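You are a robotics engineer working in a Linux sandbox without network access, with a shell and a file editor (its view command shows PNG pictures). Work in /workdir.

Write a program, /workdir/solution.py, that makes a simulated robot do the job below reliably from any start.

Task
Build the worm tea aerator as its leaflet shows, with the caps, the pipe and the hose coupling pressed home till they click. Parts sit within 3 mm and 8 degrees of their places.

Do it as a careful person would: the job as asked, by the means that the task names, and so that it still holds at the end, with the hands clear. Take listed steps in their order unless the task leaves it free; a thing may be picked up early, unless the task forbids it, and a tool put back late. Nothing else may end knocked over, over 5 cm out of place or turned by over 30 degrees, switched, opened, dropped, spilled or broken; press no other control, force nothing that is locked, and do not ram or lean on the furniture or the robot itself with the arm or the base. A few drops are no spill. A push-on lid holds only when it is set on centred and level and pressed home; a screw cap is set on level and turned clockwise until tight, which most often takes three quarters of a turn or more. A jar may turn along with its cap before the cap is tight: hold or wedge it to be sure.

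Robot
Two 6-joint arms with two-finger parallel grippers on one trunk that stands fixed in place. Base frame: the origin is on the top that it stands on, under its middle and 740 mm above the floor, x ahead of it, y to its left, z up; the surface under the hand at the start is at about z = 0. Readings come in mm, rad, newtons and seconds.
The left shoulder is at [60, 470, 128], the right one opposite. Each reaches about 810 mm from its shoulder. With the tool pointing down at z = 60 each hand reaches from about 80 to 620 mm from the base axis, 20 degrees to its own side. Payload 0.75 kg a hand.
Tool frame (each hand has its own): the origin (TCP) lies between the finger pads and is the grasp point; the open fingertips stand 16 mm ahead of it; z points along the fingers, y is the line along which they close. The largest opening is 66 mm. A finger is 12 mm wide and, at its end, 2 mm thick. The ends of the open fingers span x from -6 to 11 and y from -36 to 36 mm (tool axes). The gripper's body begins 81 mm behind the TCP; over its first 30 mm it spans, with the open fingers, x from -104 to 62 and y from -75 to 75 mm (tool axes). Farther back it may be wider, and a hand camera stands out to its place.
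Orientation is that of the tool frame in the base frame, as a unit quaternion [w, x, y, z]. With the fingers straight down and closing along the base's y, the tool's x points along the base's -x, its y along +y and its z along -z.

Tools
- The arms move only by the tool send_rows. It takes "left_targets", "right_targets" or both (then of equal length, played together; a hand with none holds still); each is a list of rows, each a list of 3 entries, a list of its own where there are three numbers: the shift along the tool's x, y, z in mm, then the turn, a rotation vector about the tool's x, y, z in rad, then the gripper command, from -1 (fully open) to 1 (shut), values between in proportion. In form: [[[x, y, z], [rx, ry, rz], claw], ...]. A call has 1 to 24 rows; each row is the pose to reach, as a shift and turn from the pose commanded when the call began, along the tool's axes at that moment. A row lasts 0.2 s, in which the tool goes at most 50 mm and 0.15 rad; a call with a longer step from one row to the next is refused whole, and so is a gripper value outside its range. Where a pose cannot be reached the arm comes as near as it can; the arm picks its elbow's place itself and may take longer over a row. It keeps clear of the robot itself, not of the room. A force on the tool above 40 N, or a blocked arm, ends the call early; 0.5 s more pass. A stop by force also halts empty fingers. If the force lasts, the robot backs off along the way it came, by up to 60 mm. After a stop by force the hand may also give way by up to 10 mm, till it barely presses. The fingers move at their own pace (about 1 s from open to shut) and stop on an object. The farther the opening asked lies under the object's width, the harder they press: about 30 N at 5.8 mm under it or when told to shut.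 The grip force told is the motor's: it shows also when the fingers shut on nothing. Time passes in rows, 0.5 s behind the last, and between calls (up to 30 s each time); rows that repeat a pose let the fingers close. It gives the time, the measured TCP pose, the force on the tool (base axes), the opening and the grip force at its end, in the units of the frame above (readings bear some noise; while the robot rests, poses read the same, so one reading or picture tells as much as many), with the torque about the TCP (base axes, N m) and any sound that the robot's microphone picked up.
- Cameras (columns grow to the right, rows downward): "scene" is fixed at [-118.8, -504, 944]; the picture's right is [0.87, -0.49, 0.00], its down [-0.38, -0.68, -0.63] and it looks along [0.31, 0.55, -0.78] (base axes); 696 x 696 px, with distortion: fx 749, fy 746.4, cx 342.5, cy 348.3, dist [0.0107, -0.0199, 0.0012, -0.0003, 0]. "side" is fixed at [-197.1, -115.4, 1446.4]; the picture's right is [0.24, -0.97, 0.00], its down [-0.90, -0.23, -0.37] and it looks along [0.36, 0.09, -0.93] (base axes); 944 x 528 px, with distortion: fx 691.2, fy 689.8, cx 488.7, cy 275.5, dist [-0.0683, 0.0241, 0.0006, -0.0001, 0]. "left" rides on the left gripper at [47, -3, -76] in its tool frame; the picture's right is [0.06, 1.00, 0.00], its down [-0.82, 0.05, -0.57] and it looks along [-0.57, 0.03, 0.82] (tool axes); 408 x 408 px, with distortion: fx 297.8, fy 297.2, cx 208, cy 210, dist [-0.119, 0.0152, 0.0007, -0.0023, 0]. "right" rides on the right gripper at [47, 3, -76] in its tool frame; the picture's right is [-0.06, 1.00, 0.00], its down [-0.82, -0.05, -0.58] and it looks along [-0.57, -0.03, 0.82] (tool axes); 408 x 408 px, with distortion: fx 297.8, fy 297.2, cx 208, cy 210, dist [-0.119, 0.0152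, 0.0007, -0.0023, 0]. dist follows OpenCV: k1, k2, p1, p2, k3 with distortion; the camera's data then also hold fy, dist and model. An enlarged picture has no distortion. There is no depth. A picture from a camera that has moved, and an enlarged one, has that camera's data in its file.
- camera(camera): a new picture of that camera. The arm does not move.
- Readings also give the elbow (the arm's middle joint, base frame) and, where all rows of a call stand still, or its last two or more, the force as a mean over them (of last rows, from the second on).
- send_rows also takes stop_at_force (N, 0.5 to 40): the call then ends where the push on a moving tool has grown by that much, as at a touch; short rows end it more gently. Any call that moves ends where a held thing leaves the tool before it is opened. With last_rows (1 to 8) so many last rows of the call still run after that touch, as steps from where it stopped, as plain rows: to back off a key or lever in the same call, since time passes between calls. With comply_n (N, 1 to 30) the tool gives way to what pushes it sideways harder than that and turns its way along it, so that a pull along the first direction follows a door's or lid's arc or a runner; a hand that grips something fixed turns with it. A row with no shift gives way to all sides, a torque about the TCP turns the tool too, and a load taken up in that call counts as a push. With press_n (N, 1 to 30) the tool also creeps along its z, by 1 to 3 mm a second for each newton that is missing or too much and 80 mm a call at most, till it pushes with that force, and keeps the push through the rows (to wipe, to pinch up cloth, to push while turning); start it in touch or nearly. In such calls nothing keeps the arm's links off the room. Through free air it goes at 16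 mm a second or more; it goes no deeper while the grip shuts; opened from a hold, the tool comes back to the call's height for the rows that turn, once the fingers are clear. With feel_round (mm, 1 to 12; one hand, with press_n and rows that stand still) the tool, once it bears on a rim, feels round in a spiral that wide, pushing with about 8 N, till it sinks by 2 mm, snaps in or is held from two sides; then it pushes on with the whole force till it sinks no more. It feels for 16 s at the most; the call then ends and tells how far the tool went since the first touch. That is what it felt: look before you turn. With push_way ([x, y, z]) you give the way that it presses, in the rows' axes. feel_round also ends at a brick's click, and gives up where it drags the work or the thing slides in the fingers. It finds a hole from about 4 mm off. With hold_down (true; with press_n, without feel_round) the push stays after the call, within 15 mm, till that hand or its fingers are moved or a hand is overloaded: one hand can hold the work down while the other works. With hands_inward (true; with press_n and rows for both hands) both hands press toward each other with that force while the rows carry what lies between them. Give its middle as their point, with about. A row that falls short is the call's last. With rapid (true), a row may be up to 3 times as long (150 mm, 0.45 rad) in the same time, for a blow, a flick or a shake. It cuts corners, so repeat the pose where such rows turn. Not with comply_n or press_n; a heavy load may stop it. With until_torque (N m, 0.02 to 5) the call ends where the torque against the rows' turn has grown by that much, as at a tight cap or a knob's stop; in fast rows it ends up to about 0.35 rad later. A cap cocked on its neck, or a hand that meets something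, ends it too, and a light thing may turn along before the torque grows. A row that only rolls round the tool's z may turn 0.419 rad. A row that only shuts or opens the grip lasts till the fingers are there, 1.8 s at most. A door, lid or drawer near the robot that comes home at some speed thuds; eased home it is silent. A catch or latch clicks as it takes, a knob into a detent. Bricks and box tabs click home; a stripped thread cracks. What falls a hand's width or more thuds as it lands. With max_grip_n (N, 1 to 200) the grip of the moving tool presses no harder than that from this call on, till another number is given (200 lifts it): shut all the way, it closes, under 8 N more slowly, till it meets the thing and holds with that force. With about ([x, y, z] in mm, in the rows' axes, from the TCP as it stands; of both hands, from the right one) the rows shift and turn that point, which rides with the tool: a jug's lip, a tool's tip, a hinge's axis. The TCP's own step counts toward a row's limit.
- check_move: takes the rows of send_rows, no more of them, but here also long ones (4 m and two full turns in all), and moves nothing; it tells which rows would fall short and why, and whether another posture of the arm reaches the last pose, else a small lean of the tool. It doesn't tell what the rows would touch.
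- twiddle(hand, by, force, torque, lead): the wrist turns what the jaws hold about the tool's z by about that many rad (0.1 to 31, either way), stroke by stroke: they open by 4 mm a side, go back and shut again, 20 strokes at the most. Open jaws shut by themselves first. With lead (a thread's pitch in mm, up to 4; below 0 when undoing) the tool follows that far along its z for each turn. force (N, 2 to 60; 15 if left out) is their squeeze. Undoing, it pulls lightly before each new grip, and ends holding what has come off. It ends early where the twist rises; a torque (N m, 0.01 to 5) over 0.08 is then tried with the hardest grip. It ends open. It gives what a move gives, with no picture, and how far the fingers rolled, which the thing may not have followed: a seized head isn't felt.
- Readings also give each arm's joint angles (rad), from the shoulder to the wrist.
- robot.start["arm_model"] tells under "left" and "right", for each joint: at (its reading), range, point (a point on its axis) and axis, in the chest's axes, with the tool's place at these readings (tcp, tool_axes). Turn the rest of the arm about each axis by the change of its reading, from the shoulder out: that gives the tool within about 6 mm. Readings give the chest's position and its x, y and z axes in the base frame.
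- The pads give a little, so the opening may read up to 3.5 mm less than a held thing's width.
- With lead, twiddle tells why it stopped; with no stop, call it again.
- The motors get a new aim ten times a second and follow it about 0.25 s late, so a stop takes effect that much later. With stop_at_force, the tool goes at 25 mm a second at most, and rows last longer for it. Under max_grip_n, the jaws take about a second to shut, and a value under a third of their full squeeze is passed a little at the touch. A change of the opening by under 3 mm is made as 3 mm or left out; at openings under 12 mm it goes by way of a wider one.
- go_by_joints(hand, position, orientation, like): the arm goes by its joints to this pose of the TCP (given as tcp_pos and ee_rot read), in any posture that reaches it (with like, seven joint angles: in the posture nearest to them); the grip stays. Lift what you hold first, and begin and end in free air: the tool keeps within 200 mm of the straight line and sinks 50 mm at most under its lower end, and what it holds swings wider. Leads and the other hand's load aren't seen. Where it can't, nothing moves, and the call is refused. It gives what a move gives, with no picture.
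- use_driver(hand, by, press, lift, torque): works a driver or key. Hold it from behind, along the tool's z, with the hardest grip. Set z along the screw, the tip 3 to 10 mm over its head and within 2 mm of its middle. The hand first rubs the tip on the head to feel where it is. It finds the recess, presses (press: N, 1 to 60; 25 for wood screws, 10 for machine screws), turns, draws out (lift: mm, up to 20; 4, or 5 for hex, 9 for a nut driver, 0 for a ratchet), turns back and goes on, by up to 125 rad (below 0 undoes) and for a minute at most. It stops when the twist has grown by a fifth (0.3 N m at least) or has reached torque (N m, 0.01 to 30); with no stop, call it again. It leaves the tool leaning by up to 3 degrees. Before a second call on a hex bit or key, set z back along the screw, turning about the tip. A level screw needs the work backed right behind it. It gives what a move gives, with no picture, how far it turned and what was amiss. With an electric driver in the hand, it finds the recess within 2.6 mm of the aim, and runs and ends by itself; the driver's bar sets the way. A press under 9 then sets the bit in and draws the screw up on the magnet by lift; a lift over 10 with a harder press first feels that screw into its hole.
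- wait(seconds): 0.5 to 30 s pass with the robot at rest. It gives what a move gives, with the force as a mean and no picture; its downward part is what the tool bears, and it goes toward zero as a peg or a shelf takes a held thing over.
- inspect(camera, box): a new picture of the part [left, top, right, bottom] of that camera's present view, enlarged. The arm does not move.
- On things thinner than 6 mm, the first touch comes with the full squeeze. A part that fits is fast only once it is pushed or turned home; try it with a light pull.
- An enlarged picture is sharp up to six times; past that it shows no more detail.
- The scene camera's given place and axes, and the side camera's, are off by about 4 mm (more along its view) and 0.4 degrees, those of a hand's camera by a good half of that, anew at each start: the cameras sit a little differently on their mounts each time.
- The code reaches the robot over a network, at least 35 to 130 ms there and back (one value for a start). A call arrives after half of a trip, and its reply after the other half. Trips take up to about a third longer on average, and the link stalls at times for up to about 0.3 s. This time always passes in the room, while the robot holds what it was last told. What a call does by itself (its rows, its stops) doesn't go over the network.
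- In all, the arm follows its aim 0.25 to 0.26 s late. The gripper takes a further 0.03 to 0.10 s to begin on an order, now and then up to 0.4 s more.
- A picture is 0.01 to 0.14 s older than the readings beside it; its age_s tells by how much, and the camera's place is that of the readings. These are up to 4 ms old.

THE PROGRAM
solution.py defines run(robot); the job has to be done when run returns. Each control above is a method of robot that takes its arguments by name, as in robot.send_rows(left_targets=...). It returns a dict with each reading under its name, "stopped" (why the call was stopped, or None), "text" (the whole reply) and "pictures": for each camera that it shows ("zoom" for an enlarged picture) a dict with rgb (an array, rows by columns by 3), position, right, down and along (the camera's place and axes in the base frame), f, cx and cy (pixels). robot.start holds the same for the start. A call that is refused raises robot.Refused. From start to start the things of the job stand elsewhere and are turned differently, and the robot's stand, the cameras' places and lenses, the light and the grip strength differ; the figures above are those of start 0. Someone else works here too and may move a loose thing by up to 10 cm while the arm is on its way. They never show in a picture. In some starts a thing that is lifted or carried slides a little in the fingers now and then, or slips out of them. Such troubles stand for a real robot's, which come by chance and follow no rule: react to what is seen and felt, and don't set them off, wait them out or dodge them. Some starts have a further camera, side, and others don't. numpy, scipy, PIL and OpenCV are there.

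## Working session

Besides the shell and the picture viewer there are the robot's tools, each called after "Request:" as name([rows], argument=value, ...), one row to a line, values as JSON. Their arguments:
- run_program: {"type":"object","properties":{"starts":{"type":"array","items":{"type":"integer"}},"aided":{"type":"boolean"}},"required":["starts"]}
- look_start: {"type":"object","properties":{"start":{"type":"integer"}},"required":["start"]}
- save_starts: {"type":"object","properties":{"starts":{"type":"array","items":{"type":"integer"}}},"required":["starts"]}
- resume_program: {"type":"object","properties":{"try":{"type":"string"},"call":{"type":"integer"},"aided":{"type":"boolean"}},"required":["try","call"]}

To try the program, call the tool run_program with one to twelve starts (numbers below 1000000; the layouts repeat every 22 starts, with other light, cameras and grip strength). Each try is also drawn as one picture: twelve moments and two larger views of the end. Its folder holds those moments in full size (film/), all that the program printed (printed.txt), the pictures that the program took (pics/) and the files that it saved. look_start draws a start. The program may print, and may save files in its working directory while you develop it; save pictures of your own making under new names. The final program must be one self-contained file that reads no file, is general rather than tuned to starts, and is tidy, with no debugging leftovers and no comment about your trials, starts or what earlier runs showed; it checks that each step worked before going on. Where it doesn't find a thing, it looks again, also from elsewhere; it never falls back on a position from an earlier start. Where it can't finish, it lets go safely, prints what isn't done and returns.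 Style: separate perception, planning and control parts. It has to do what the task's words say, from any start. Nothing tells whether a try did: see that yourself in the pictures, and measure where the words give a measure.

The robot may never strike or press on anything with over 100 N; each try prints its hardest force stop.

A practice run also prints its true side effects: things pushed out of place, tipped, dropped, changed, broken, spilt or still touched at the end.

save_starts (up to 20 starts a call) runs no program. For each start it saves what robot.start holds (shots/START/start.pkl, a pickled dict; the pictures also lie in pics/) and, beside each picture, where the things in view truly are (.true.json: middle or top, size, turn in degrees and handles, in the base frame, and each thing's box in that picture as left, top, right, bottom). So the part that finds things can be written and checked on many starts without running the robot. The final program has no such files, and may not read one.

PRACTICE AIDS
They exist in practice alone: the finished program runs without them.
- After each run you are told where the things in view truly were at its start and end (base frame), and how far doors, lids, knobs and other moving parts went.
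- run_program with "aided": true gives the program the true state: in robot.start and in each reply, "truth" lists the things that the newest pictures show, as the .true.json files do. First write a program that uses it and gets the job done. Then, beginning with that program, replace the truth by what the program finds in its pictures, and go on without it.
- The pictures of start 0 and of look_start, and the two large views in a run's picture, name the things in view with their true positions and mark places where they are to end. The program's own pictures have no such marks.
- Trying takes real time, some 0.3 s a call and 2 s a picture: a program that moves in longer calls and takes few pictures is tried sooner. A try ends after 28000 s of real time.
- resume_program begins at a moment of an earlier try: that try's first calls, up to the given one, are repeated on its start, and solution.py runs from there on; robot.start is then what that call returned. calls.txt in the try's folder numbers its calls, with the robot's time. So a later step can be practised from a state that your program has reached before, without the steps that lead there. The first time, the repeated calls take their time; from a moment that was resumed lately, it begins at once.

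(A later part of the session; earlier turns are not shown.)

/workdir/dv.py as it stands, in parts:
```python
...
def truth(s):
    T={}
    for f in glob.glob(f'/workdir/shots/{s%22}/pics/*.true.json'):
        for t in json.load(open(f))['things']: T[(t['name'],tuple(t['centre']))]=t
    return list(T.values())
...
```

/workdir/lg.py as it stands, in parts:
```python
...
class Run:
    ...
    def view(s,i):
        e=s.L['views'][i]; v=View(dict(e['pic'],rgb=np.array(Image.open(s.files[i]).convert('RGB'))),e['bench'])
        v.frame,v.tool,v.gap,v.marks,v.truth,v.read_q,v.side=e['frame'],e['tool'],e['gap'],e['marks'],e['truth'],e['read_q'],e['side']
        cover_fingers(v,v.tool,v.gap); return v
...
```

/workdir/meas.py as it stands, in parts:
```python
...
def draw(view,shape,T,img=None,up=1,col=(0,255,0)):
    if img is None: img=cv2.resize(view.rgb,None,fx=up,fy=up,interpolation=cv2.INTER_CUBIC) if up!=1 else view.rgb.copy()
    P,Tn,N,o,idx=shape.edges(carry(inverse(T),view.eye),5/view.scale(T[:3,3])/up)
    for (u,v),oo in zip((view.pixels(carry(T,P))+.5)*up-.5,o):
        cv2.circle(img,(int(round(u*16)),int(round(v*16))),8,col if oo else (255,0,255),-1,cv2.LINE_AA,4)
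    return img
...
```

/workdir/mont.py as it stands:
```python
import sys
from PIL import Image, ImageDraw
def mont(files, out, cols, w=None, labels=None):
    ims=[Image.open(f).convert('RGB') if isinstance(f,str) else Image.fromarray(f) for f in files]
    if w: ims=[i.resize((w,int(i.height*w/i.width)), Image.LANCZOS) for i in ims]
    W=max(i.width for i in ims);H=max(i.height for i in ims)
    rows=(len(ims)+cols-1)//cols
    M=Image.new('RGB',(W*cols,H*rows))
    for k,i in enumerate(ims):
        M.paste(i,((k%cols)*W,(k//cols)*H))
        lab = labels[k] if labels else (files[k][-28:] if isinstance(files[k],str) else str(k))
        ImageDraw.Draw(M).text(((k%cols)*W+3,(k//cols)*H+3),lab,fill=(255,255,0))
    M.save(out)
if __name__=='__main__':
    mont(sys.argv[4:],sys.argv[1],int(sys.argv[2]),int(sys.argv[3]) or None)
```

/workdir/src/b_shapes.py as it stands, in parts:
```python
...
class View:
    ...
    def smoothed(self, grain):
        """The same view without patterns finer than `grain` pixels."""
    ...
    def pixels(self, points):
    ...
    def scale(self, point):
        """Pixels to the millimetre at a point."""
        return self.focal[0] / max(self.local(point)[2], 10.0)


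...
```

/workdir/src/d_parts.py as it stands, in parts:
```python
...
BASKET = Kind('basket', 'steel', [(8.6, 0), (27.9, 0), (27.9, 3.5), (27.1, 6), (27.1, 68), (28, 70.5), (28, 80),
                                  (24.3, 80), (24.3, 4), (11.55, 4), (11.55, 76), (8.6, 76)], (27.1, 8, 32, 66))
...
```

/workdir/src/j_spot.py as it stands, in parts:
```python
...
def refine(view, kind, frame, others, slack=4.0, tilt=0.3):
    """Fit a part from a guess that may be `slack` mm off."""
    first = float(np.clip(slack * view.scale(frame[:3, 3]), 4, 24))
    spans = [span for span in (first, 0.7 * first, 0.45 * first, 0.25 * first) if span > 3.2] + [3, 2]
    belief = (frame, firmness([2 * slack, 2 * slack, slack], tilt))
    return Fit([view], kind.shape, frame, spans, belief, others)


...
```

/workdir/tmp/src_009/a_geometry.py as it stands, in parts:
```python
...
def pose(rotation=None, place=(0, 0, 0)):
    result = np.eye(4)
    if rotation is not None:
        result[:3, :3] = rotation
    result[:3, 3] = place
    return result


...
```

```bash
cd /workdir && cat src/m_hand.py
```

```text
from l_grasp import *  # DEV

# ======================================================================================
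# Control: taking parts and putting them on, guided by the hand's camera
# ======================================================================================

CLICK = 'snap'
MOST_PUSH = 33.0


class Held:
    """A part in the fingers; `frame` is its pose in the tool frame."""

    def __init__(self, kind, frame):
        self.kind = kind
        self.place(frame)

    def place(self, frame):
        axis = unit(frame[:3, 2])
        self.frame = framed(frame[:3, 3], axis, np.cross(EY, axis))

    @property
    def mouth(self):
        return carry(self.frame, self.kind.mouth)

    def refit(self, view):
        """Measure how the part sits in the fingers, and hide it in the picture. Returns whether it shows."""
        axes, expected = view.tool[:3, :3], view.tool @ self.frame

        def tried(guess, slack):
            belief = (guess, firmness([slack, 0.5, slack], [0.02, 0.04 * slack, 0.02], axes))
            return Fit([view], self.kind.shape, guess, (5 * slack, 3.5 * slack, 6, 4, 2.5, 2), belief)
        fit = tried(expected, 2.0)
        if fit.score < 0.55:
            for pitch, shift in itertools.product((-0.5, -0.25, 0, 0.25, 0.5), (0, -6)):
                other = tried(nudged(expected, np.r_[UP * shift, axes[:, 1] * pitch]), 4.0)
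                fit = other if other.score > fit.score + 0.08 else fit
        mark(view, 'held ' + self.kind.name, fit.frame, fit.score, fit.count)  # DEV
        note('   held', fit.score, fit.count, difference(inverse(view.tool) @ fit.frame, self.frame) * [1, 1, 1, 57, 57, 57])  # DEV
        if fit.score > 0.3:
            self.place(inverse(view.tool) @ fit.frame)
        view.covered = np.maximum(view.covered, footprint(view, self.kind.shape, view.tool @ self.frame))
        return fit.score > 0.3


class Hands:
    """The skills of both arms; one works at a time."""

    def __init__(self, arms, scene, planner):
        self.arms, self.scene, self.planner = arms, scene, planner
        self.arm, self.held = arms[0], None

    def use(self, arm):
        """Let this arm work, with the other one out of its way."""
        if arm is not self.arm:
            self.park()
            self.arm = arm

    def park(self):
        if norm(self.arm.tool[:3, 3] - parked(self.arm)[:3, 3]) > 30:
            self.travel(parked(self.arm))

    def travel(self, tool):
        way = self.planner.way(self.arm, tool, self.held)
        self.arm.lag_trim *= 0.5
        self.arm.follow(way, pause=1)

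    def look_at(self, point, distance=185.0, spare=25.0, avoid=()):
        self.travel(self.planner.viewpoint(self.arm, point, distance, spare, self.held, avoid))
        view = self.arm.look()
        if self.held:
            self.held.refit(view)
        return view

    def examine(self, part):
        """A close look at a part and what is around it, from a second side if the first leaves doubt."""
        scene, sides = self.scene, []
        for _ in range(2):
            view = self.look_at(part.middle, 150 + 1.5 * part.kind.size, part.kind.size, sides)
            sides.append(view.tool)
            for board in scene.boards:
                if board.covers(part.middle, 40):
                    board.refit(view)
            if part in scene.observe(view) or part in scene.loose and scene.follow(view, part):
                return
            if part not in scene.loose:
                break
        scene.forget(part)
        raise Missing(f'the {part.kind.name} is not where it was', part.middle)

    def take(self, plan, replan):
        """Grasp a part and lift it; `replan(posture)` plans the grasp anew for the part's latest pose."""
        arm, part = self.arm, plan.part
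        for attempt in range(3):
            if attempt:
                plan = replan(arm.q)
                if not plan:
                    raise Trouble(f'no grasp for the {part.kind.name}')
            arm.claw = claw_for(plan.opening)
            self.travel(shifted(plan.tool, plan.back * STAND_OFF))
            if not self.scene.follow(arm.look(), part):
                raise Trouble(f'the {part.kind.name} has moved')
            shift = part.middle - plan.rest[:3, 3]
            tilt = angle_between(self.scene.resting(part)[:3, 2], plan.rest[:3, 2])
            note('   near look', shift, tilt / DEG)  # DEV
            if norm(shift) < 4 and tilt < 7 * DEG:
                break
        tool, pad = shifted(plan.tool, shift), np.array([PAD_MIDDLE, 0, 9.0])
        arm.settle(shifted(tool, plan.back * 14), pad, 1.5)
        arm.line(tool, pace=5.0, free=False)
        for _ in range(2):
            miss = carry(arm.tool, pad) - carry(tool, pad)
            note('   grasp miss', miss)  # DEV
            if norm(miss) > 1.5:
                arm.line(shifted(tool, -np.clip(miss, -1.5, 1.5) * 0.4), pace=5.0, free=False)
        in_hand = inverse(arm.tool) @ tool @ inverse(plan.grip)
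        arm.set_gap(part.kind.width - part.kind.squeeze)
        note('   gap', arm.gap, 'squeeze', arm.squeeze)  # DEV
        if not arm.holds(part.kind.width):
            arm.set_gap(plan.opening)
            arm.line(shifted(tool, plan.back * STAND_OFF), free=False)
            raise Trouble(f'the fingers did not close on the {part.kind.name}')
        in_hand[1, 3] = 0.0
        self.held = Held(part.kind, in_hand)
        self.scene.forget(part)
        arm.line(shifted(tool, lift_of(part.kind, plan.rest)), pace=9.0, free=False)

    def sight_held(self):
        """A picture in which the held part is measured."""
        view = self.arm.look()
        if not self.arm.holds(self.held.kind.width):
            raise Slip(f'the {self.held.kind.name} has left the fingers')
        if not self.held.refit(view):
            raise Trouble(f'the {self.held.kind.name} does not show clearly in the fingers')
        return view

    def let_go(self):
        width, self.held = self.held.kind.width, None
        self.arm.set_gap(width + RELEASE)

    def set_down(self):
        """Put the held part on a bare place of the bench."""
        arm, held, kind = self.arm, self.held, self.held.kind
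        spots = self.planner.free_spots(arm, kind, arm.tool[:3, 3])
        plan = None
        for _ in range(2):
            plan = self.planner.shelving(arm, kind, inverse(held.frame), spots, near=arm.q if plan else None) or plan
            if not plan:
                raise Trouble(f'no place to set the {kind.name} down')
            self.travel(shifted(plan.tool, UP * plan.above))
            frame = plan.tool @ held.frame
            held.refit(arm.look())
            if angle_between((plan.tool @ held.frame)[:3, 2], frame[:3, 2]) < 4 * DEG:
                break
        frame = plan.tool @ held.frame
        tool = shifted(plan.tool, UP * (kind.depth(frame[:3, 2]) - frame[2, 3]))
        arm.settle(shifted(tool, UP * 9), held.frame[:3, 3], 1.5)
        arm.line(shifted(tool, -UP * 0.7), pace=3.5, free=False)
        part = Part(kind, arm.tool @ held.frame)
        note('   set down', part.middle, part.axis, 'force', arm.force)  # DEV
        self.scene.loose.append(part)
        self.let_go()
        arm.line(shifted(tool, UP * plan.above), free=False)

    def sight_seat(self, seat, doubt):
        """Look at the held part and the base in one picture: the tool pose that would have the part home."""
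        tool = self.arm.tool
        home = self.scene.refit_base(self.sight_held(), doubt=doubt) @ seat.frame
        rotation = swing(tool[:3, :3] @ self.held.frame[:3, 2], home[:3, 2]) @ tool[:3, :3]
        return pose(rotation, home[:3, 3] - rotation @ self.held.frame[:3, 3])

    def thread(self, seat):
        """Bring the held part over its seat and start it on; returns the tool pose for home and the plan."""
        arm, held = self.arm, self.held
        plan = self.planner.seating(arm, seat, inverse(held.frame))
        if not plan:
            raise Trouble(f'no way to put the {seat.kind.name} on')
        note('   seating lean', lean_of(inverse(held.frame)) / DEG, 'drop', plan.drop, 'q', arm.kinematics.posture(plan.tool), 'cost', plan.cost)  # DEV
        self.travel(shifted(plan.tool, UP * (seat.travel + HOVER)))

        def offset():
            return carry(arm.tool, held.mouth) - carry(home, held.mouth) - UP * seat.travel
        for attempt, probe in enumerate((0, 0, 1.3, -1.3, 0)):
            for look in range(4):
                home = self.sight_seat(seat, 2.0 if look or attempt else 6.0)
                note('   over seat', offset())  # DEV
                if norm(offset()[:2]) < 2.5 and offset()[2] < 14:
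                    break
                arm.settle(shifted(home, UP * (seat.travel + 8)), held.mouth, 1.5, pace=7.0)
            aim = shifted(home, probe * unit((carry(home, held.mouth) - arm.lens(home).eye) * [1, 1, 0]))
            arm.settle(shifted(aim, UP * (seat.travel + 3)), held.mouth, 0.75, pace=4.0)
            note('   settled', offset())  # DEV
            arm.line(shifted(aim, UP * (seat.travel - 8)), pace=3.0, free=False)
            note('   sunk', offset(), 'force', arm.force, 'sight', unit(carry(arm.tool, held.mouth) - arm.lens().eye))  # DEV
            if offset()[2] < -4.5:
                return shifted(home, offset() * [0.5, 0.5, 0]), plan
            arm.line(shifted(home, UP * (seat.travel + 10)), pace=6.0, free=False)
        raise Trouble(f'the {seat.kind.name} does not go on')

    def press(self, tool, point):
        """Push down on a point of the tool with a growing force until there is a click. Returns whether there was."""
        arm = self.arm
        q = arm.kinematics.posture(tool, margin=0.0, spare=0.5, bent=0.05)
        last = 0
        for most in (8, 14, 20, 25, 30, 34, 38, 42):
            if CLICK in arm.heard or norm(arm.force) > MOST_PUSH:
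                break
            arm.push(q, point, [-UP * force for force in np.linspace(last, most, 4)[1:]])
            note('   press', most, carry(arm.tool, point) - carry(tool, point), difference(arm.tool, tool)[3:] / DEG, 'force', arm.force)  # DEV
            last = most
        arm.push(q, point, [-UP * force for force in np.linspace(last, 0, 4)])
        return CLICK in arm.heard

    def slide_home(self, seat, home, plan):
        """Slide or press the threaded part onto its seat, let go and draw back."""
        arm = self.arm
        if seat.clicks:
            arm.line(home, pace=3.5, free=False)
            self.press(home, self.held.mouth)
        else:
            arm.line(shifted(home, UP * (plan.drop + 8)), pace=10.0, free=False)
            arm.line(shifted(home, UP * (plan.drop + 0.7)), pace=4.0, free=False)
        note('   down', plan.drop, carry(arm.tool, self.held.mouth) - carry(home, self.held.mouth), 'force', arm.force)  # DEV
        self.let_go()
        arm.line(shifted(home, UP * plan.above), free=False)

    def press_from_above(self, seat, height):
        """Press a part that stands `height` above its seat home with the fingertips."""
        arm, (gap, bearing_height) = self.arm, seat.thumb

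        def top():
            return carry(self.scene.base @ seat.frame, UP * (bearing_height - seat.kind.half + height))
        plan = self.planner.thumbing(arm, top())
        if not plan:
            raise Trouble(f'no way to press on the {seat.kind.name}')
        arm.set_gap(max(gap, 20))
        self.travel(shifted(plan.tool, UP * (HOVER + 2 * seat.kind.half - bearing_height)))
        base = self.scene.refit_base(arm.look())
        tool = pose(plan.tool[:3, :3], top() + UP * base[2, 3] - plan.tool[:3, :3] @ THUMB)
        arm.set_gap(gap)
        arm.settle(shifted(tool, UP * (5 + 2 * seat.kind.half - bearing_height)), THUMB, 0.9, pace=6.0)
        arm.line(tool, pace=3.0, free=False)
        self.press(tool, THUMB)
        arm.line(shifted(tool, UP * (HOVER + 2 * seat.kind.half - bearing_height)), free=False)
        arm.set_gap(40)

    def height_over(self, seat):
        """Look at a seat, from up to two sides: how far its part stands above it, or None if it is not on."""
        scene, sides = self.scene, []
        rest = base_shape([other for other in scene.built if other is not seat])
        for _ in range(2):
            middle = carry(scene.base, seat.frame[:3, 3])
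            view = self.look_at(middle + UP * 10, 195.0 + seat.kind.half, 35.0 + seat.kind.half, sides)
            sides.append(view.tool)
            base = scene.refit_base(view, without=seat)
            home = base @ seat.frame
            guesses = [shifted(home, UP * height) for height in np.arange(0, min(seat.travel, 25), 6)]
            fits = [Fit([view], seat.kind.shape, guess, (8, 6, 4, 2.5, 2), (guess, firmness([0.7, 0.7, 4], 0.03)),
                        [(rest, base)]) for guess in guesses]
            fit = max(fits, key=lambda fit: fit.score - 0.004 * abs(fit.frame[2, 3] - home[2, 3]))
            mark(view, seat.kind.name, fit.frame, fit.score, fit.count)  # DEV
            note('   check', fit.score, fit.outline_score, fit.count, difference(fit.frame, home) * [1, 1, 1, 57, 57, 57])  # DEV
            if fit.score > 0.45 and fit.count > 20:
                return fit.frame[2, 3] - home[2, 3]
        return None
```

```bash
cd /workdir && cat src/n_job.py; cat lg.py; cat bask2.py; cat det.py
```

```text
from m_hand import *  # DEV

# ======================================================================================
# The job
# ======================================================================================

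SURVEY = ((450, -70), (450, -45), (330, -72), (330, -35), (330, 0), (170, -65), (170, 0))      # reach, degrees inward
BASE_VIEWS = ((300, 0, 0, 0.2), (270, 0.7, 5, 0.15), (270, -0.7, 5, 0.15), (230, 0, 25, 0.15), (240, 0, -5, 0.1),
              (330, 0, 20, 0.15))                                                   # distance, swerve, lean, off axis
SEARCH_SPOTS = [np.array([x, y, 10.0]) for x in (110, 270, 420) for y in (-520, -350, -175, 0, 175, 350, 520)]
TRIES = 14


class Job:
    def __init__(self, robot):
        self.arms = [Arm(robot, side) for side in ('left', 'right')]
        self.scene = Scene()
        self.planner = Planner(self.scene, self.arms)
        self.hands = Hands(self.arms, self.scene, self.planner)
        self.search_poses = []

    # ---- getting to know the bench

    @staticmethod
    def glide(arm, tool):
        """Go to a pose high above everything, before the bench is known. Returns whether it is in reach."""
        q = arm.kinematics.posture(tool)
        if q is not None:
            arm.follow([q], pace=45, free=False)
        return q is not None

    def sight_base(self, arm):
        """Find the base and look at it from several sides. Returns the sightings and the first picture."""
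        self.glide(arm, polar(arm, 430, -60, 265, -5))
        first = arm.look()
        measure_mount(arm, [first])
        shape = self.scene.base_shape
        fit = search_base(first, shape)
        if fit is None:
            raise Trouble('the base is not in sight')
        sightings, middle = [Sighting(first, fit, whole=True)], fit.frame[:3, 3] + UP * 50
        corners = carry(fit.frame, [1.2 * post + UP * z for post in POSTS for z in (20, POST_TOP)])
        if self.scene.base is None:
            self.scene.base = levelled(fit.frame)
        guess = min((fit.frame @ pose(turn(UP * k * math.pi / 2)) for k in range(4)),
                    key=lambda frame: norm(difference(frame, self.scene.base)[3:]))
        sightings = [Sighting(first, fit_base(first, shape, guess, reach=3) or fit, whole=True)]
        for distance, swerve, lean, off_axis in BASE_VIEWS:
            tool = viewing_pose(arm, middle, distance, bearing(arm, middle) + swerve, lean * DEG, off_axis)
            lowest = 230 if abs(tool[1, 3] - middle[1]) > 170 else 190
            if self.glide(arm, shifted(tool, UP * max(lowest - tool[2, 3], 0))):
                view = arm.look(corners)
                found = fit_base(view, shape, guess, reach=60)
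                if found:
                    sightings.append(Sighting(view, found, whole=True))
        self.glide(arm, polar(arm, 430, -60, 265, -5))
        return sightings, first

    def survey(self):
        scene, sightings, views = self.scene, [], []
        for arm in self.arms:
            arm.pin()
            if arm.tool[2, 3] < 270:
                arm.follow([arm.kinematics.raised(arm.q, 280 - arm.tool[2, 3])], pace=45, free=False)
        for arm in self.arms:
            self.glide(arm, parked(arm))
        for arm in self.arms:
            found, first = self.sight_base(arm)
            sightings += found
            views.append(first)
            for reach, degrees in SURVEY:
                if self.glide(arm, polar(arm, reach, degrees, 260, -15 if reach < 400 else -8)):
                    views.append(arm.look())
            self.glide(arm, parked(arm))
        scene.base = levelled(calibrate(self.arms, [(scene.base, [30, 30, 0.1, 0.001, 0.001, 0.3], sightings)])[0])
        scene.furnish([view.arm.place_view(view) for view in views])
        for kinds in (SEARCH_ORDER[:1], SEARCH_ORDER[1:]):
            for view in views:
                scene.observe(view, kinds)
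        scene.calibrate(self.arms, sightings)
        scene.furnish([view.arm.place_view(view) for view in views])
        scene.find_pipe(views)
        note('survey', ' '.join('%s(%d,%d,%d;%d)' % (p.kind.name, *p.middle.round(), round(angle_between(p.axis, UP) / DEG)) for p in scene.loose))  # DEV

    def scan(self, point):
        """A wide look at a place, from another side than before; the scene is brought up to date with it."""
        hands = self.hands
        if not hands.held and abs(point[1]) > 90:
            hands.use(self.arms[int(point[1] < 0)])
        if not hands.held:
            hands.arm.claw = claw_for(WIDE_OPEN)
        earlier = [tool for place, tool in self.search_poses if norm(place - point) < 60][-3:]
        view = hands.look_at(point, 300.0, 60.0, earlier)
        self.search_poses.append((point, view.tool))
        return view

    def search(self, kind, near):
        """Look around a place, then over the whole bench, until a part of this kind shows up."""
        known = len(self.scene.parts(kind))
        spots = sorted(SEARCH_SPOTS, key=lambda spot: norm(spot - near))
        for point in [near * [1, 1, 0] + UP * 10] * 2 + spots:
            try:
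                view = self.scan(point)
            except Bump:
                raise
            except Trouble:
                continue
            self.scene.observe(view)
            self.scene.find_pipe([view] if kind is PIPE else [])
            note('   searched', point, [tuple(p.middle.round().astype(int).tolist()) for p in self.scene.parts(kind)])  # DEV
            if len(self.scene.parts(kind)) > known:
                return

    def search_base(self):
        middle = self.scene.base[:3, 3] + UP * 60
        for shift in ((0, 0), (0, 0), (0, 80), (0, -80), (-80, 0), (80, 0)):
            if self.scene.find_base(self.scan(middle + np.r_[shift, 0])):
                return

    # ---- building

    def grasp(self, plan, replan):
        """Have a close look at a part, and take it by the best grasp."""
        part = plan.part
        note('take', part.kind.name, part.middle, part.axis, plan.arm.side, 'lean', plan.lean / DEG, 'cost', plan.cost)  # DEV
        part.failures += 1
        self.hands.use(plan.arm)
        self.hands.examine(part)
        plan = replan(plan.arm.q)
        if not plan:
            raise Trouble(f'the {part.kind.name} cannot be taken that way')
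        self.hands.take(plan, replan)

    def fetch(self, seat):
        """Take a part for the seat. One that lies badly, or one that is in its way, is first set down elsewhere."""
        scene, planner, kind = self.scene, self.planner, seat.kind
        for _ in range(4):
            parts = [part for part in scene.parts(kind) if part.failures < 5]
            if not parts:
                for part in scene.parts(kind):
                    scene.forget(part)
                self.search(kind, scene.base[:3, 3])
                parts = scene.parts(kind)
            if not parts:
                raise Trouble(f'no {kind.name} is to be seen')
            plan = planner.direct(parts, seat)
            if plan:
                return self.grasp(plan, lambda near: planner.direct([plan.part], seat, near, [plan.arm]))
            neighbours = [other for other in scene.loose if other.kind not in (kind, PIPE)
                          and any(norm(other.middle - part.middle) < 60 + other.kind.size for part in parts)]
            plan = planner.staging(parts) or planner.staging(neighbours)
            if not plan:
                parts[0].failures += 2
                self.hands.use(self.arms[int(parts[0].middle[1] < 0)])
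                self.hands.examine(parts[0])
                continue
            note('staging')  # DEV
            self.grasp(plan, lambda near: planner.staging([plan.part], near, [plan.arm]))
            self.hands.set_down()
        raise Trouble(f'no {kind.name} can be taken')

    def recover(self, trouble):
        """Get the hand clear after a trouble, and look at what may have changed."""
        hands, arm = self.hands, self.hands.arm
        place, held = arm.tool[:3, 3], hands.held
        dropped = held and (isinstance(trouble, Slip) or not arm.holds(held.kind.width))
        if dropped or held and self.threaded:
            hands.let_go()
        if dropped or isinstance(trouble, Bump):
            arm.rise(self.threaded.travel + HOVER if self.threaded else LIFT)
        self.threaded = None
        if isinstance(trouble, (Lost, Bump)):
            self.search_base()
        if isinstance(trouble, Missing):
            self.scene.observe(self.scan(trouble.place))
        elif dropped:
            self.scene.observe(self.scan(place * [1, 1, 0] + UP * 10))
        elif hands.held and not isinstance(trouble, Lost):
            hands.set_down()

    def fill(self, seat):
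        """Fill a seat, trying again after troubles. Returns whether its part is home."""
        scene, hands = self.scene, self.hands
        trouble, self.threaded = None, None
        for arm in self.arms:
            arm.heard = ''
        for _ in range(TRIES):
            try:
                if trouble:
                    last, trouble = trouble, None
                    self.recover(last)
                if seat not in scene.built:
                    if not hands.held:
                        self.fetch(seat)
                    home, plan = hands.thread(seat)
                    self.threaded = seat
                    scene.set_built(seat)
                    hands.slide_home(seat, home, plan)
                    self.threaded = None
                height = hands.height_over(seat)
                clicked = any(CLICK in arm.heard for arm in self.arms)
                note('done', seat.kind.name, clicked, height)  # DEV
                if clicked or height is not None and not seat.clicks:
                    return clicked or height < 3
                if height is None:
                    scene.set_built(seat, False)
                    raise Missing(f'the {seat.kind.name} is not on', carry(scene.base, seat.frame[:3, 3]))
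                hands.press_from_above(seat, height)
            except Trouble as caught:
                note('TROUBLE', type(caught).__name__, caught)  # DEV
                trouble = caught
        return False

    def build(self):
        """Fill the seats in the leaflet's order; returns those left to do."""
        left = [seat for seats in STEPS for seat in seats]
        far = self.arms[0].kinematics.shoulder
        for seats in STEPS:
            if STEPS.index(seats) not in DEV.get('steps', range(8)): continue  # DEV
            for seat in sorted(seats, key=lambda seat: -norm(carry(self.scene.base, seat.frame[:3, 3]) - far)):
                if not self.fill(seat):
                    return left
                left.remove(seat)
        return left


def run(robot):
    job = Job(robot)
    try:
        job.survey()
        left = job.build()
        job.hands.park()
        print('left', [seat.kind.name for seat in left])
    finally:
        dump(arms={a.side: (a.errors, a.mount_error, a.told_mount) for a in job.arms})  # DEV
"""lg.py run v1 v2 ... : overlays of logged fits"""
from meas import *
import n_job as J
from n_job import *
KN={st[0].kind.name:st[0].kind for st in STEPS}
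class Run:
    def __init__(s,name):
        s.dir=glob.glob('/workdir/runs/'+name)[0]; s.L=pickle.load(open(s.dir+'/log.pkl','rb'))
        s.files=[f for f in sorted(glob.glob(s.dir+'/pics/*.png'),key=lambda f:int(os.path.basename(f).split('_')[0])) if not os.path.basename(f).startswith('000_')]
    def view(s,i):
        e=s.L['views'][i]; v=View(dict(e['pic'],rgb=np.array(Image.open(s.files[i]).convert('RGB'))),e['bench'])
        v.frame,v.tool,v.gap,v.marks,v.truth,v.read_q,v.side=e['frame'],e['tool'],e['gap'],e['marks'],e['truth'],e['read_q'],e['side']
        cover_fingers(v,v.tool,v.gap); return v
    def shape(s,m):
        if m[0]=='base':
            return Shape(*m[4]) if isinstance(m[4],list) else base_shape([])
        return KN[m[0].replace('held ','')].shape
    def overlay(s,i,up=1):
        v=s.view(i); im=cv2.resize(v.rgb,None,fx=up,fy=up,interpolation=cv2.INTER_CUBIC)
        for m in v.marks: draw(v,s.shape(m),m[1],im,up)
        return im,'%d '%i+' '.join('%s %.2f'%(m[0][:4],m[2]) for m in v.marks)[:50]
if __name__=='__main__':
    R=None; out=[]
    for a in sys.argv[1:]:
        if 'start' in a: R=Run(a)
        elif a[0]=='r': out.append((R.view(int(a[1:])).rgb,a))
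        else: out.append(R.overlay(int(a)))
    mont([o[0] for o in out],'tmp/m.png',min(len(out),4),408 if len(out)<5 else 360,[o[1] for o in out])
from lg import *
import det
out=[];lab=[]
for s in (0,1,3,4):
    R=Run('012_start%d'%s); T=[t for t in truth(s) if t['name']=='mesh basket'][0]; c=np.array(T['centre'],float)
    for i,e in enumerate(R.L['views']):
        if i<26: continue
        for m in e['marks']:
            if m[0]=='basket' and m[1][2,3]<70 and len(m)==4 or m[0]=='basket' and len(m)==6 and norm(e['frame'][:3,3]-c)<260:
                v=R.view(i); f=refine(v,BASKET,m[1],[],4.0,.08); g=refine(v,BASKET,pose(m[1][:3,:3],[*m[1][:2,3],49]),[],4.0,.08)
                print(s,i,'old %.2f'%m[2],m[1][:3,3]-c,'new %.2f'%f.score,f.frame[:3,3]-c,'from49 %.2f'%g.score,g.frame[:3,3]-c,'%.1f'%(angle_between(g.frame[:3,2],UP)/DEG))
            if m[0]=='held basket':
                v=R.view(i); H=Held(BASKET,inverse(v.tool)@m[1]); res=[]
                for dz in (0,4,8,-4):
                    v=R.view(i); H=Held(BASKET,inverse(v.tool)@shifted(m[1],m[1][:3,2]*dz)); H.refit(v); sc=v.marks[-1][2] if len(v.marks)>len(e['marks']) else float(open('trace.txt').readlines()[-1].split('held')[1].split()[0])
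                    res.append((sc,H.frame)); 
                print(s,i,'held old %.2f'%m[2],carry(inverse(v.tool)@m[1],BASKET.mouth),*['| %.2f %s'%(a,carry(b,BASKET.mouth)[[0,2]].round(1)) for a,b in res])
                if not lab or lab[-1][0]!=str(s): v=R.view(i); out.append(draw(v.smoothed(3.6*v.scale(m[1][:3,3])),BASKET.shape,v.tool@max(res,key=lambda r:r[0])[1])); lab.append('%d %d'%(s,i))
mont(out,'tmp/m.png',4,380,lab)
from meas import *
from k_scene import *
import time
NM={'rubber gasket':GASKET,'air stone':STONE,'stone cap':CAP,'air pipe':PIPE,'spacer collar':COLLAR,'mesh basket':BASKET,'basket lid':LID}
def build(s):
    V,arms,base=survey(RUNS[s]); S=[v for v in V if v.tag in('survey','find')]
    sc=Scene(); sc.base=base; sc.boards=find_boards(S); sc.leaflets=find_leaflets(S); sc.pots=find_pots(S); sc.log=[]
    t=time.time()
    for k in (SEARCH_ORDER[:1],SEARCH_ORDER[1:]):
        for v in S: sc.observe(v,k)
    return sc,V,arms,time.time()-t
def compare(s,sc,verbose=True):
    T=[t for t in truth(s) if t['name'] in NM and t['name']!='air pipe']; used=[]; out=[]
    for t in T:
        c=np.array(t['centre']); P=[p for p in sc.loose if p.kind is NM[t['name']] and norm(p.middle-c)<25]
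        if not P: out.append('MISS %s %s'%(t['name'],c)); continue
        p=min(P,key=lambda p:norm(p.middle-c)); used.append(p); tilt=angle_between(p.axis,UP)/DEG; tt=t['tilt']
        if p.kind.either_way: tt=min(tt,180-tt)
        if abs(tilt-tt)>8 or abs(p.middle[2]-c[2])>6: out.append('%s %s d%s tilt %d/%d n%d'%(p.kind.name,c,(p.middle-c).round(),tilt,tt,len(p.sightings)))
    for p in sc.loose:
        if p not in used: out.append('EXTRA %s %s %s n%d m%.2f'%(p.kind.name,p.middle.round(),p.axis.round(1),len(p.sightings),p.sharpness))
    print(s,*out,sep='\n   ')
def zooms(s,sc,V):
    T={tuple(t['centre']):t for t in truth(s)}; ms=[]
    for i,v in enumerate(V):
        if not isinstance(v.tag,tuple) or v.tag[0]=='air pipe' or (v.tag[0]=='brass' and abs(v.tag[1][1])>600): continue
        k=NM.get(v.tag[0],COUPLING); c=np.array(v.tag[1]); sc.log=[]; t0=time.time()
        seen=[p for p in sc.observe(v,[k],True) if norm(p.middle-c)<28]
        if not seen: print('   zoom',i,'none',k.name,c,[(np.round(l[3:],2)) for l in sc.log]); continue
        f=seen[0].sightings[-1][1]; tilt=angle_between(f.frame[:3,2],UP)/DEG; tt=90 if k is COUPLING else T[v.tag[1]]['tilt']
        if k.either_way: tt=min(tt,180-tt); tilt=min(tilt,180-tilt)
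        ms.append((k.name[:3],round(float(f.merit),2)))
        if abs(tilt-tt)>3.5 or f.merit<1.05: print('   zoom',i,k.name,c,'tilt %d/%d'%(tilt,tt),'score %.2f iou %.2f t %.1f'%(f.score,f.overlap,time.time()-t0))
if __name__=='__main__':
    for s in map(int,sys.argv[1:]):
        sc,V,arms,t=build(s); print('time',round(t,1)); compare(s,sc); sc.find_pipe([v for v in V if v.tag in('survey','find')]); print('   pipe',[p.middle for p in sc.parts(PIPE)],open('trace.txt').readlines()[-1].strip())
```

```bash
cd /workdir && time python3 bask2.py 2>&1 | cut -c1-200; cat meas.py | head -60; cat dv.py
```

```text
0 36 old 0.79 [-0.46  0.87  1.24] new 0.81 [-0.3   0.97  0.94] from49 0.81 [-0.27  0.99  0.91] 0.6
0 37 old 0.71 [1.68 0.89 0.69] new 0.59 [-0.34  0.73  1.23] from49 0.59 [-0.33  0.73  1.22] 0.5
0 38 held old 0.68 [18.1   0.24 31.34] | 0.64 [21. 30.] | 0.67 [20.8 29.7] | 0.40 [18.8 23.5] | 0.68 [20.6 29.3]
0 39 held old 0.68 [18.03  0.47 31.47] | 0.51 [17.5 30.8] | 0.67 [20.6 29.2] | 0.42 [18.4 23.2] | 0.68 [20.7 29.2]
0 40 held old 0.77 [17.92  0.75 31.59] | 0.53 [20.9 29.8] | 0.52 [21.  29.9] | 0.54 [20.9 29.8] | 0.63 [20.6 29.4]
0 41 held old 0.78 [17.78  0.78 31.52] | 0.53 [17.  31.3] | 0.59 [20.8 29.6] | 0.43 [19.1 30.7] | 0.66 [20.7 29.2]
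0 42 held old 0.77 [17.81  0.75 31.52] | 0.55 [17.  31.5] | 0.64 [21.2 30.3] | 0.52 [17.  31.4] | 0.68 [20.6 29.3]
0 43 held old 0.78 [17.77  0.81 31.57] | 0.59 [17.  31.6] | 0.65 [21.2 30.2] | 0.60 [17.  31.6] | 0.68 [20.6 29.3]
0 44 held old 0.77 [17.73  0.63 32.2 ] | 0.46 [17.4 32.3] | 0.58 [20.8 30.7] | 0.38 [18.7 24.2] | 0.63 [20.4 30. ]
0 45 held old 0.70 [17.94  0.3  32.2 ] | 0.44 [17.8 32.4] | 0.44 [17.8 32.4] | 0.50 [16.7 32. ] | 0.53 [20.2 30.2]
1 36 old 0.59 [-2.86  0.49 -9.49] new 0.47 [-3.35  0.71 -8.53] from49 0.48 [-3.01  0.6  -5.5 ] 4.3
1 37 old 0.50 [  0.49  -0.67 -11.66] new 0.35 [-6.38 -1.02 -9.85] from49 0.45 [-5.04 -0.75 -0.77] 3.3
1 38 old 0.50 [  1.29  -0.61 -12.19] new 0.31 [  0.48   0.1  -12.28] from49 0.42 [ 0.47  0.02 -2.28] 2.1
1 39 held old 0.57 [16.16  0.24 30.1 ] | 0.37 [16.5 30.5] | 0.41 [16.4 32.6] | 0.49 [17.4 17. ] | 0.32 [16.1 34.8]
1 40 held old 0.59 [15.78 -0.31 29.96] | 0.36 [16.2 30.3] | 0.30 [13.9 26.4] | 0.43 [17.  16.2] | 0.35 [16.1 35. ]
3 38 old 0.71 [-1.66  0.07  0.18] new 0.73 [-1.14  0.45 -0.64] from49 0.74 [-1.13  0.45 -0.66] 0.6
3 39 old 0.74 [ 0.61  0.14 -0.33] new 0.55 [-1.44  0.68  0.23] from49 0.54 [-1.45  0.68  0.23] 1.0
3 40 held old 0.78 [15.51  0.25 31.07] | 0.63 [18.3 29.5] | 0.57 [18.4 29.6] | 0.52 [17.9 29.8] | 0.63 [18.3 29.5]
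3 41 held old 0.76 [15.46  0.17 31.09] | 0.54 [15.1 31.4] | 0.57 [18.4 29.5] | 0.54 [18.  29.7] | 0.61 [18.3 29.5]
3 42 held old 0.78 [15.45  0.1  31.09] | 0.53 [15.  31.4] | 0.59 [18.3 29.5] | 0.47 [16.3 30.7] | 0.59 [18.3 29.5]
3 43 held old 0.64 [14.65  0.78 29.35] | 0.60 [15.6 31.1] | 0.60 [15.6 31.1] | 0.30 [10.8 22.3] | 0.60 [15.6 31.1]
4 38 old 0.77 [-0.83  2.31  0.6 ] new 0.72 [-1.23  2.46  1.05] from49 0.72 [-1.15  2.54  0.95] 0.3
4 39 old 0.48 [1.67 1.19 0.24] new 0.46 [-1.68  1.46  2.5 ] from49 0.46 [-1.69  1.46  2.5 ] 2.1
4 40 held old 0.74 [16.54  0.57 29.69] | 0.60 [19.2 28.2] | 0.60 [19.2 28.2] | 0.60 [19.2 28.2] | 0.60 [19.2 28.2]
4 41 held old 0.74 [16.47  0.84 29.71] | 0.63 [19.3 28.2] | 0.57 [19.4 28.5] | 0.53 [16.3 20.5] | 0.63 [19.3 28.2]
4 42 held old 0.52 [15.24  0.71 30.99] | 0.41 [16.8 27.6] | 0.35 [15.9 26.6] | 0.34 [ 6.6 31.4] | 0.24 [17.1 34.5]
import sys; sys.path.insert(0,'/workdir/src')
from dv import *
from d_parts import *
from scipy.optimize import least_squares
def draw(view,shape,T,img=None,up=1,col=(0,255,0)):
    if img is None: img=cv2.resize(view.rgb,None,fx=up,fy=up,interpolation=cv2.INTER_CUBIC) if up!=1 else view.rgb.copy()
    P,Tn,N,o,idx=shape.edges(carry(inverse(T),view.eye),5/view.scale(T[:3,3])/up)
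    for (u,v),oo in zip((view.pixels(carry(T,P))+.5)*up-.5,o):
        cv2.circle(img,(int(round(u*16)),int(round(v*16))),8,col if oo else (255,0,255),-1,cv2.LINE_AA,4)
    return img
def search(view,shape,T,rng,sp=4):
    P,Tn,N,o,idx=shape.edges(carry(inverse(T),view.eye),sp/view.scale(T[:3,3]))
    W=carry(T,P); ok=view.shows(W,4); W=W[ok]; Tn=Tn[ok]@T[:3,:3].T
    px=view.pixels(W); t=unit(view.pixels(W+Tn*.1)-px); n=np.c_[t[:,1],-t[:,0]]
    s=np.arange(-rng-1,rng+1.01,.5)
    L=sum(sample(view.tone,px[:,None]+n[:,None]*s[None,:,None]+t[:,None]*k) for k in(-1.5,0,1.5))/3
    g=norm(L[:,2:]-L[:,:-2],axis=2); s=s[1:-1]
    k=np.argmax(g[:,1:-1]*np.exp(-.5*(s[1:-1]/rng)**2),1)+1; i=np.arange(len(k))
    a,b,c=g[i,k-1],g[i,k],g[i,k+1]; good=(b>=a)&(b>=c)&(b>1.5)
    off=s[k]+.25*(a-c)/np.minimum(a-2*b+c,-1e-6)
    return (px+n*off[:,None])[good], n[good], b[good]
def fitdims(items,x0,rngs=(12,8,5,3,2,2),prior=None):
    """items(x)-> list of (view,shape,T)"""
    from scipy.spatial import cKDTree
    x=np.array(x0,float)
    for rng in rngs:
        obs=[search(v,s,T,rng) for v,s,T in items(x)]
        def res(xx):
            out=[]
            for (v,s,T),(q,n,b) in zip(items(xx),obs):
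                P,Tn,*_=s.edges(carry(inverse(T),v.eye),2/v.scale(T[:3,3]))
                W=carry(T,P); px=v.pixels(W); t=unit(v.pixels(W+Tn@T[:3,:3].T*.1)-px)
                m=np.c_[t[:,1],-t[:,0]]
                d,j=cKDTree(np.c_[px,np.abs(m)*10]).query(np.c_[q,np.abs(n)*10])
                out.append(((q-px[j])*m[j]).sum(1)*np.sign((m[j]*n).sum(1))*np.minimum(b/5,1))
            if prior is not None: out.append((xx-x0)*prior)
            return np.concatenate(out)
        def jac(xx):
            return np.array([(res(xx+e*.1)-res(xx-e*.1))/.2 for e in np.eye(len(xx))]).T
        r=least_squares(res,x,jac,loss='cauchy',f_scale=rng/4,max_nfev=4); x=r.x
    return x,np.median(np.abs(r.fun))
"""dev helpers"""
import sys,glob,json,pickle,os
import numpy as np, cv2
from PIL import Image
np.set_printoptions(precision=2,suppress=True,linewidth=170)
def loadpic(f):
    f=f[:-4] if f.endswith('.png') else f
    d=json.load(open(f+'.json')); d['rgb']=np.array(Image.open(f+'.png').convert('RGB')); return d
def truth(s):
    T={}
    for f in glob.glob(f'/workdir/shots/{s%22}/pics/*.true.json'):
        for t in json.load(open(f))['things']: T[(t['name'],tuple(t['centre']))]=t
    return list(T.values())
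def start(s): return pickle.load(open(f'/workdir/shots/{s}/start.pkl','rb'))
from mont import mont
def survey(run):
    """views of a survey run, placed by its calibration"""
    sys.path.insert(0,'/workdir/src')
    import h_route as H
    L=pickle.load(open(glob.glob(f'/workdir/runs/{run}/log.pkl')[0],'rb'))
    class R: start=L['start']
    arms={}
    for s in('left','right'):
        a=arms[s]=H.Arm(R,s); a.errors,a.mount_error,a.told_mount=L['arms'][s]
    out=[]; W={s:np.median([H.usual_grey(e['pic']['rgb']) for e in L['log'] if e['side']==s and e['tag'] in('find','survey')],axis=0) for s in arms}
    for e in L['log']:
        v=H.View(e['pic'],W[e['side']]); v.read_q,v.gap,v.tag,v.side,v.truth,v.arm=e['read_q'],e['gap'],e['tag'],e['side'],e['truth'],arms[e['side']]
        out.append(arms[e['side']].place_view(v))
    c=f'/workdir/runs/{run}/recal.pkl'
    if not os.path.exists(c):
        sg=[(arms[v.side],v,H.fit_base(v,H.shifted(L['base'],[0,0,-4.5]),20)) for v in out if v.tag in('base','find')]
        base,miss=H.calibrate(list(arms.values()),[g for g in sg if g[2]],L['base'])
        pickle.dump((base,{s:a.errors for s,a in arms.items()}),open(c,'wb'))
    base,E=pickle.load(open(c,'rb'))
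    for s in E: arms[s].errors=E[s]
    for v in out: arms[v.side].place_view(v)
    return out,arms,base
RUNS={0:'007_start0',2:'007_start2',**{s:'008_start%d'%s for s in(1,3,6,7,8,10,13,14,15,18)}}
real	0m22.903s
user	0m22.842s
sys	0m0.139s
```

View /workdir/start0/pics/000_scene.png

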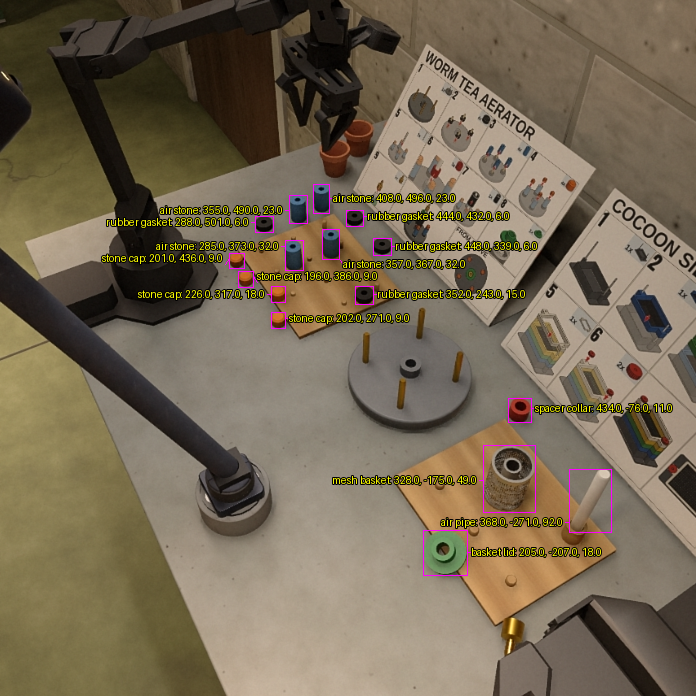

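```bash
cd /workdir && cat > tmp/b3.py <<'E'
import sys; sys.path.insert(0,'/workdir')
from lg import *
out=[];lab=[]
for s,i in ((0,36),(0,37),(0,38),(0,41),(1,36),(1,37),(1,39),(4,39)):
    R=Run('012_start%d'%s); v=R.view(i); out.append(v.rgb); lab.append('%d %d'%(s,i))
mont(out,'tmp/m.png',4,408,lab)
E
python3 tmp/b3.py
```

```text
(no output)
```

View /workdir/tmp/m.png

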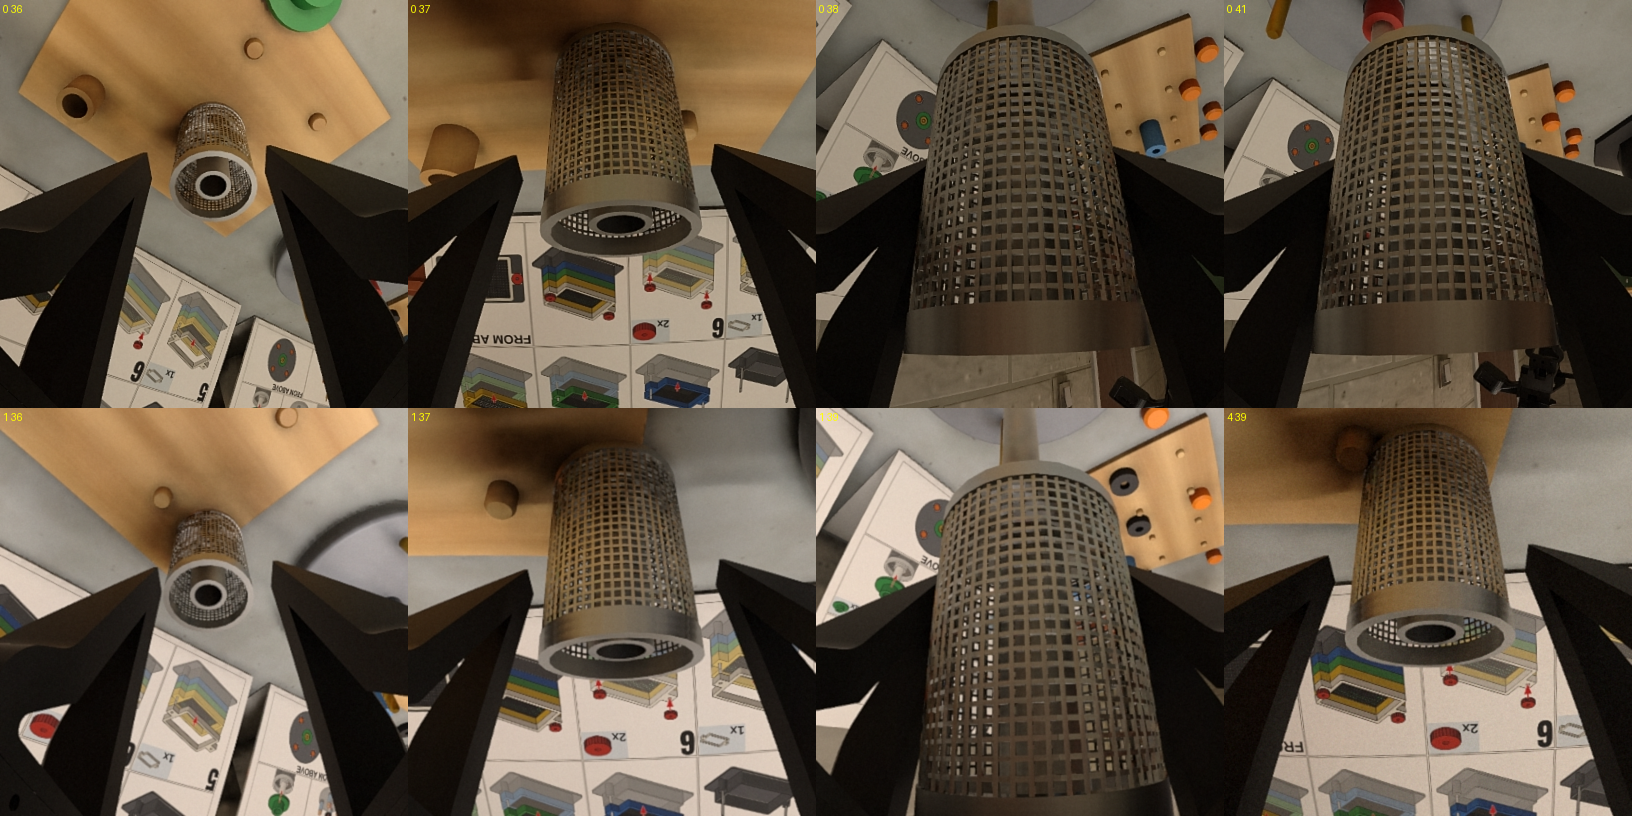

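```bash
cd /workdir && cat > tmp/b3.py <<'E'
import sys; sys.path.insert(0,'/workdir')
from lg import *
out=[];lab=[]
s=1
T=[t for t in truth(s) if t['name']=='mesh basket'][0]; c=np.array(T['centre'],float); print(T)
R=Run('012_start%d'%s)
for i in (36,37):
    v=R.view(i); m=[m for m in v.marks if m[0]=='basket'][0]
    best=[]
    for dx,dy,dz in itertools.product((-3,0,3),(-3,0,3),(-4,0,4)):
        g=refine(v,BASKET,pose(None,c+[dx,dy,dz]),[],2.0,.05); best.append((g.score,g.frame))
    best.sort(key=lambda b:-b[0])
    for b in best[:6]: print(i,'%.2f'%b[0],b[1][:3,3]-c,b[1][:3,2])
    for F in (best[0][1],pose(None,c)):
        im=draw(v.smoothed(3.6*v.scale(c)),BASKET.shape,F,up=2); p=v.pixels(c).astype(int)*2; y0=max(p[1]-280,0); out.append(im[y0:y0+500,max(p[0]-250,0):p[0]+250]); lab.append(str(i))
mont(out,'tmp/m.png',4,408,lab)
E
python3 tmp/b3.py
```

```text
{'name': 'mesh basket', 'centre': [429.0, -159.0, 49.0], 'size': [56.0, 56.0, 80.0], 'yaw': -86.0, 'tilt': 0, 'foot_top_z': [9.0, 89.0]}
36 0.73 [-4.91 -1.03 -1.91] [ 0.02 -0.01  1.  ]
36 0.60 [-3.74 -2.12 -1.9 ] [-0.01  0.02  1.  ]
36 0.51 [-2.36 -3.37 -5.75] [-0.    0.07  1.  ]
36 0.43 [-2.09  3.17 -4.9 ] [-0.01  0.01  1.  ]
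36 0.41 [ 1.93  0.65 -4.99] [-0.02 -0.02  1.  ]
36 0.40 [-2.84  2.22 -1.39] [-0.01  0.    1.  ]
37 0.48 [ 1.18  0.22 -2.93] [-0.   -0.01  1.  ]
37 0.45 [-1.21 -3.   -2.38] [0.   0.02 1.  ]
37 0.45 [-1.05 -3.04 -2.41] [0.   0.02 1.  ]
37 0.44 [-4.82 -0.69 -0.76] [0.05 0.01 1.  ]
37 0.43 [ 0.5   0.27 -3.07] [-0.03 -0.01  1.  ]
37 0.41 [-4.14 -1.87 -0.96] [ 0.04 -0.02  1.  ]
```

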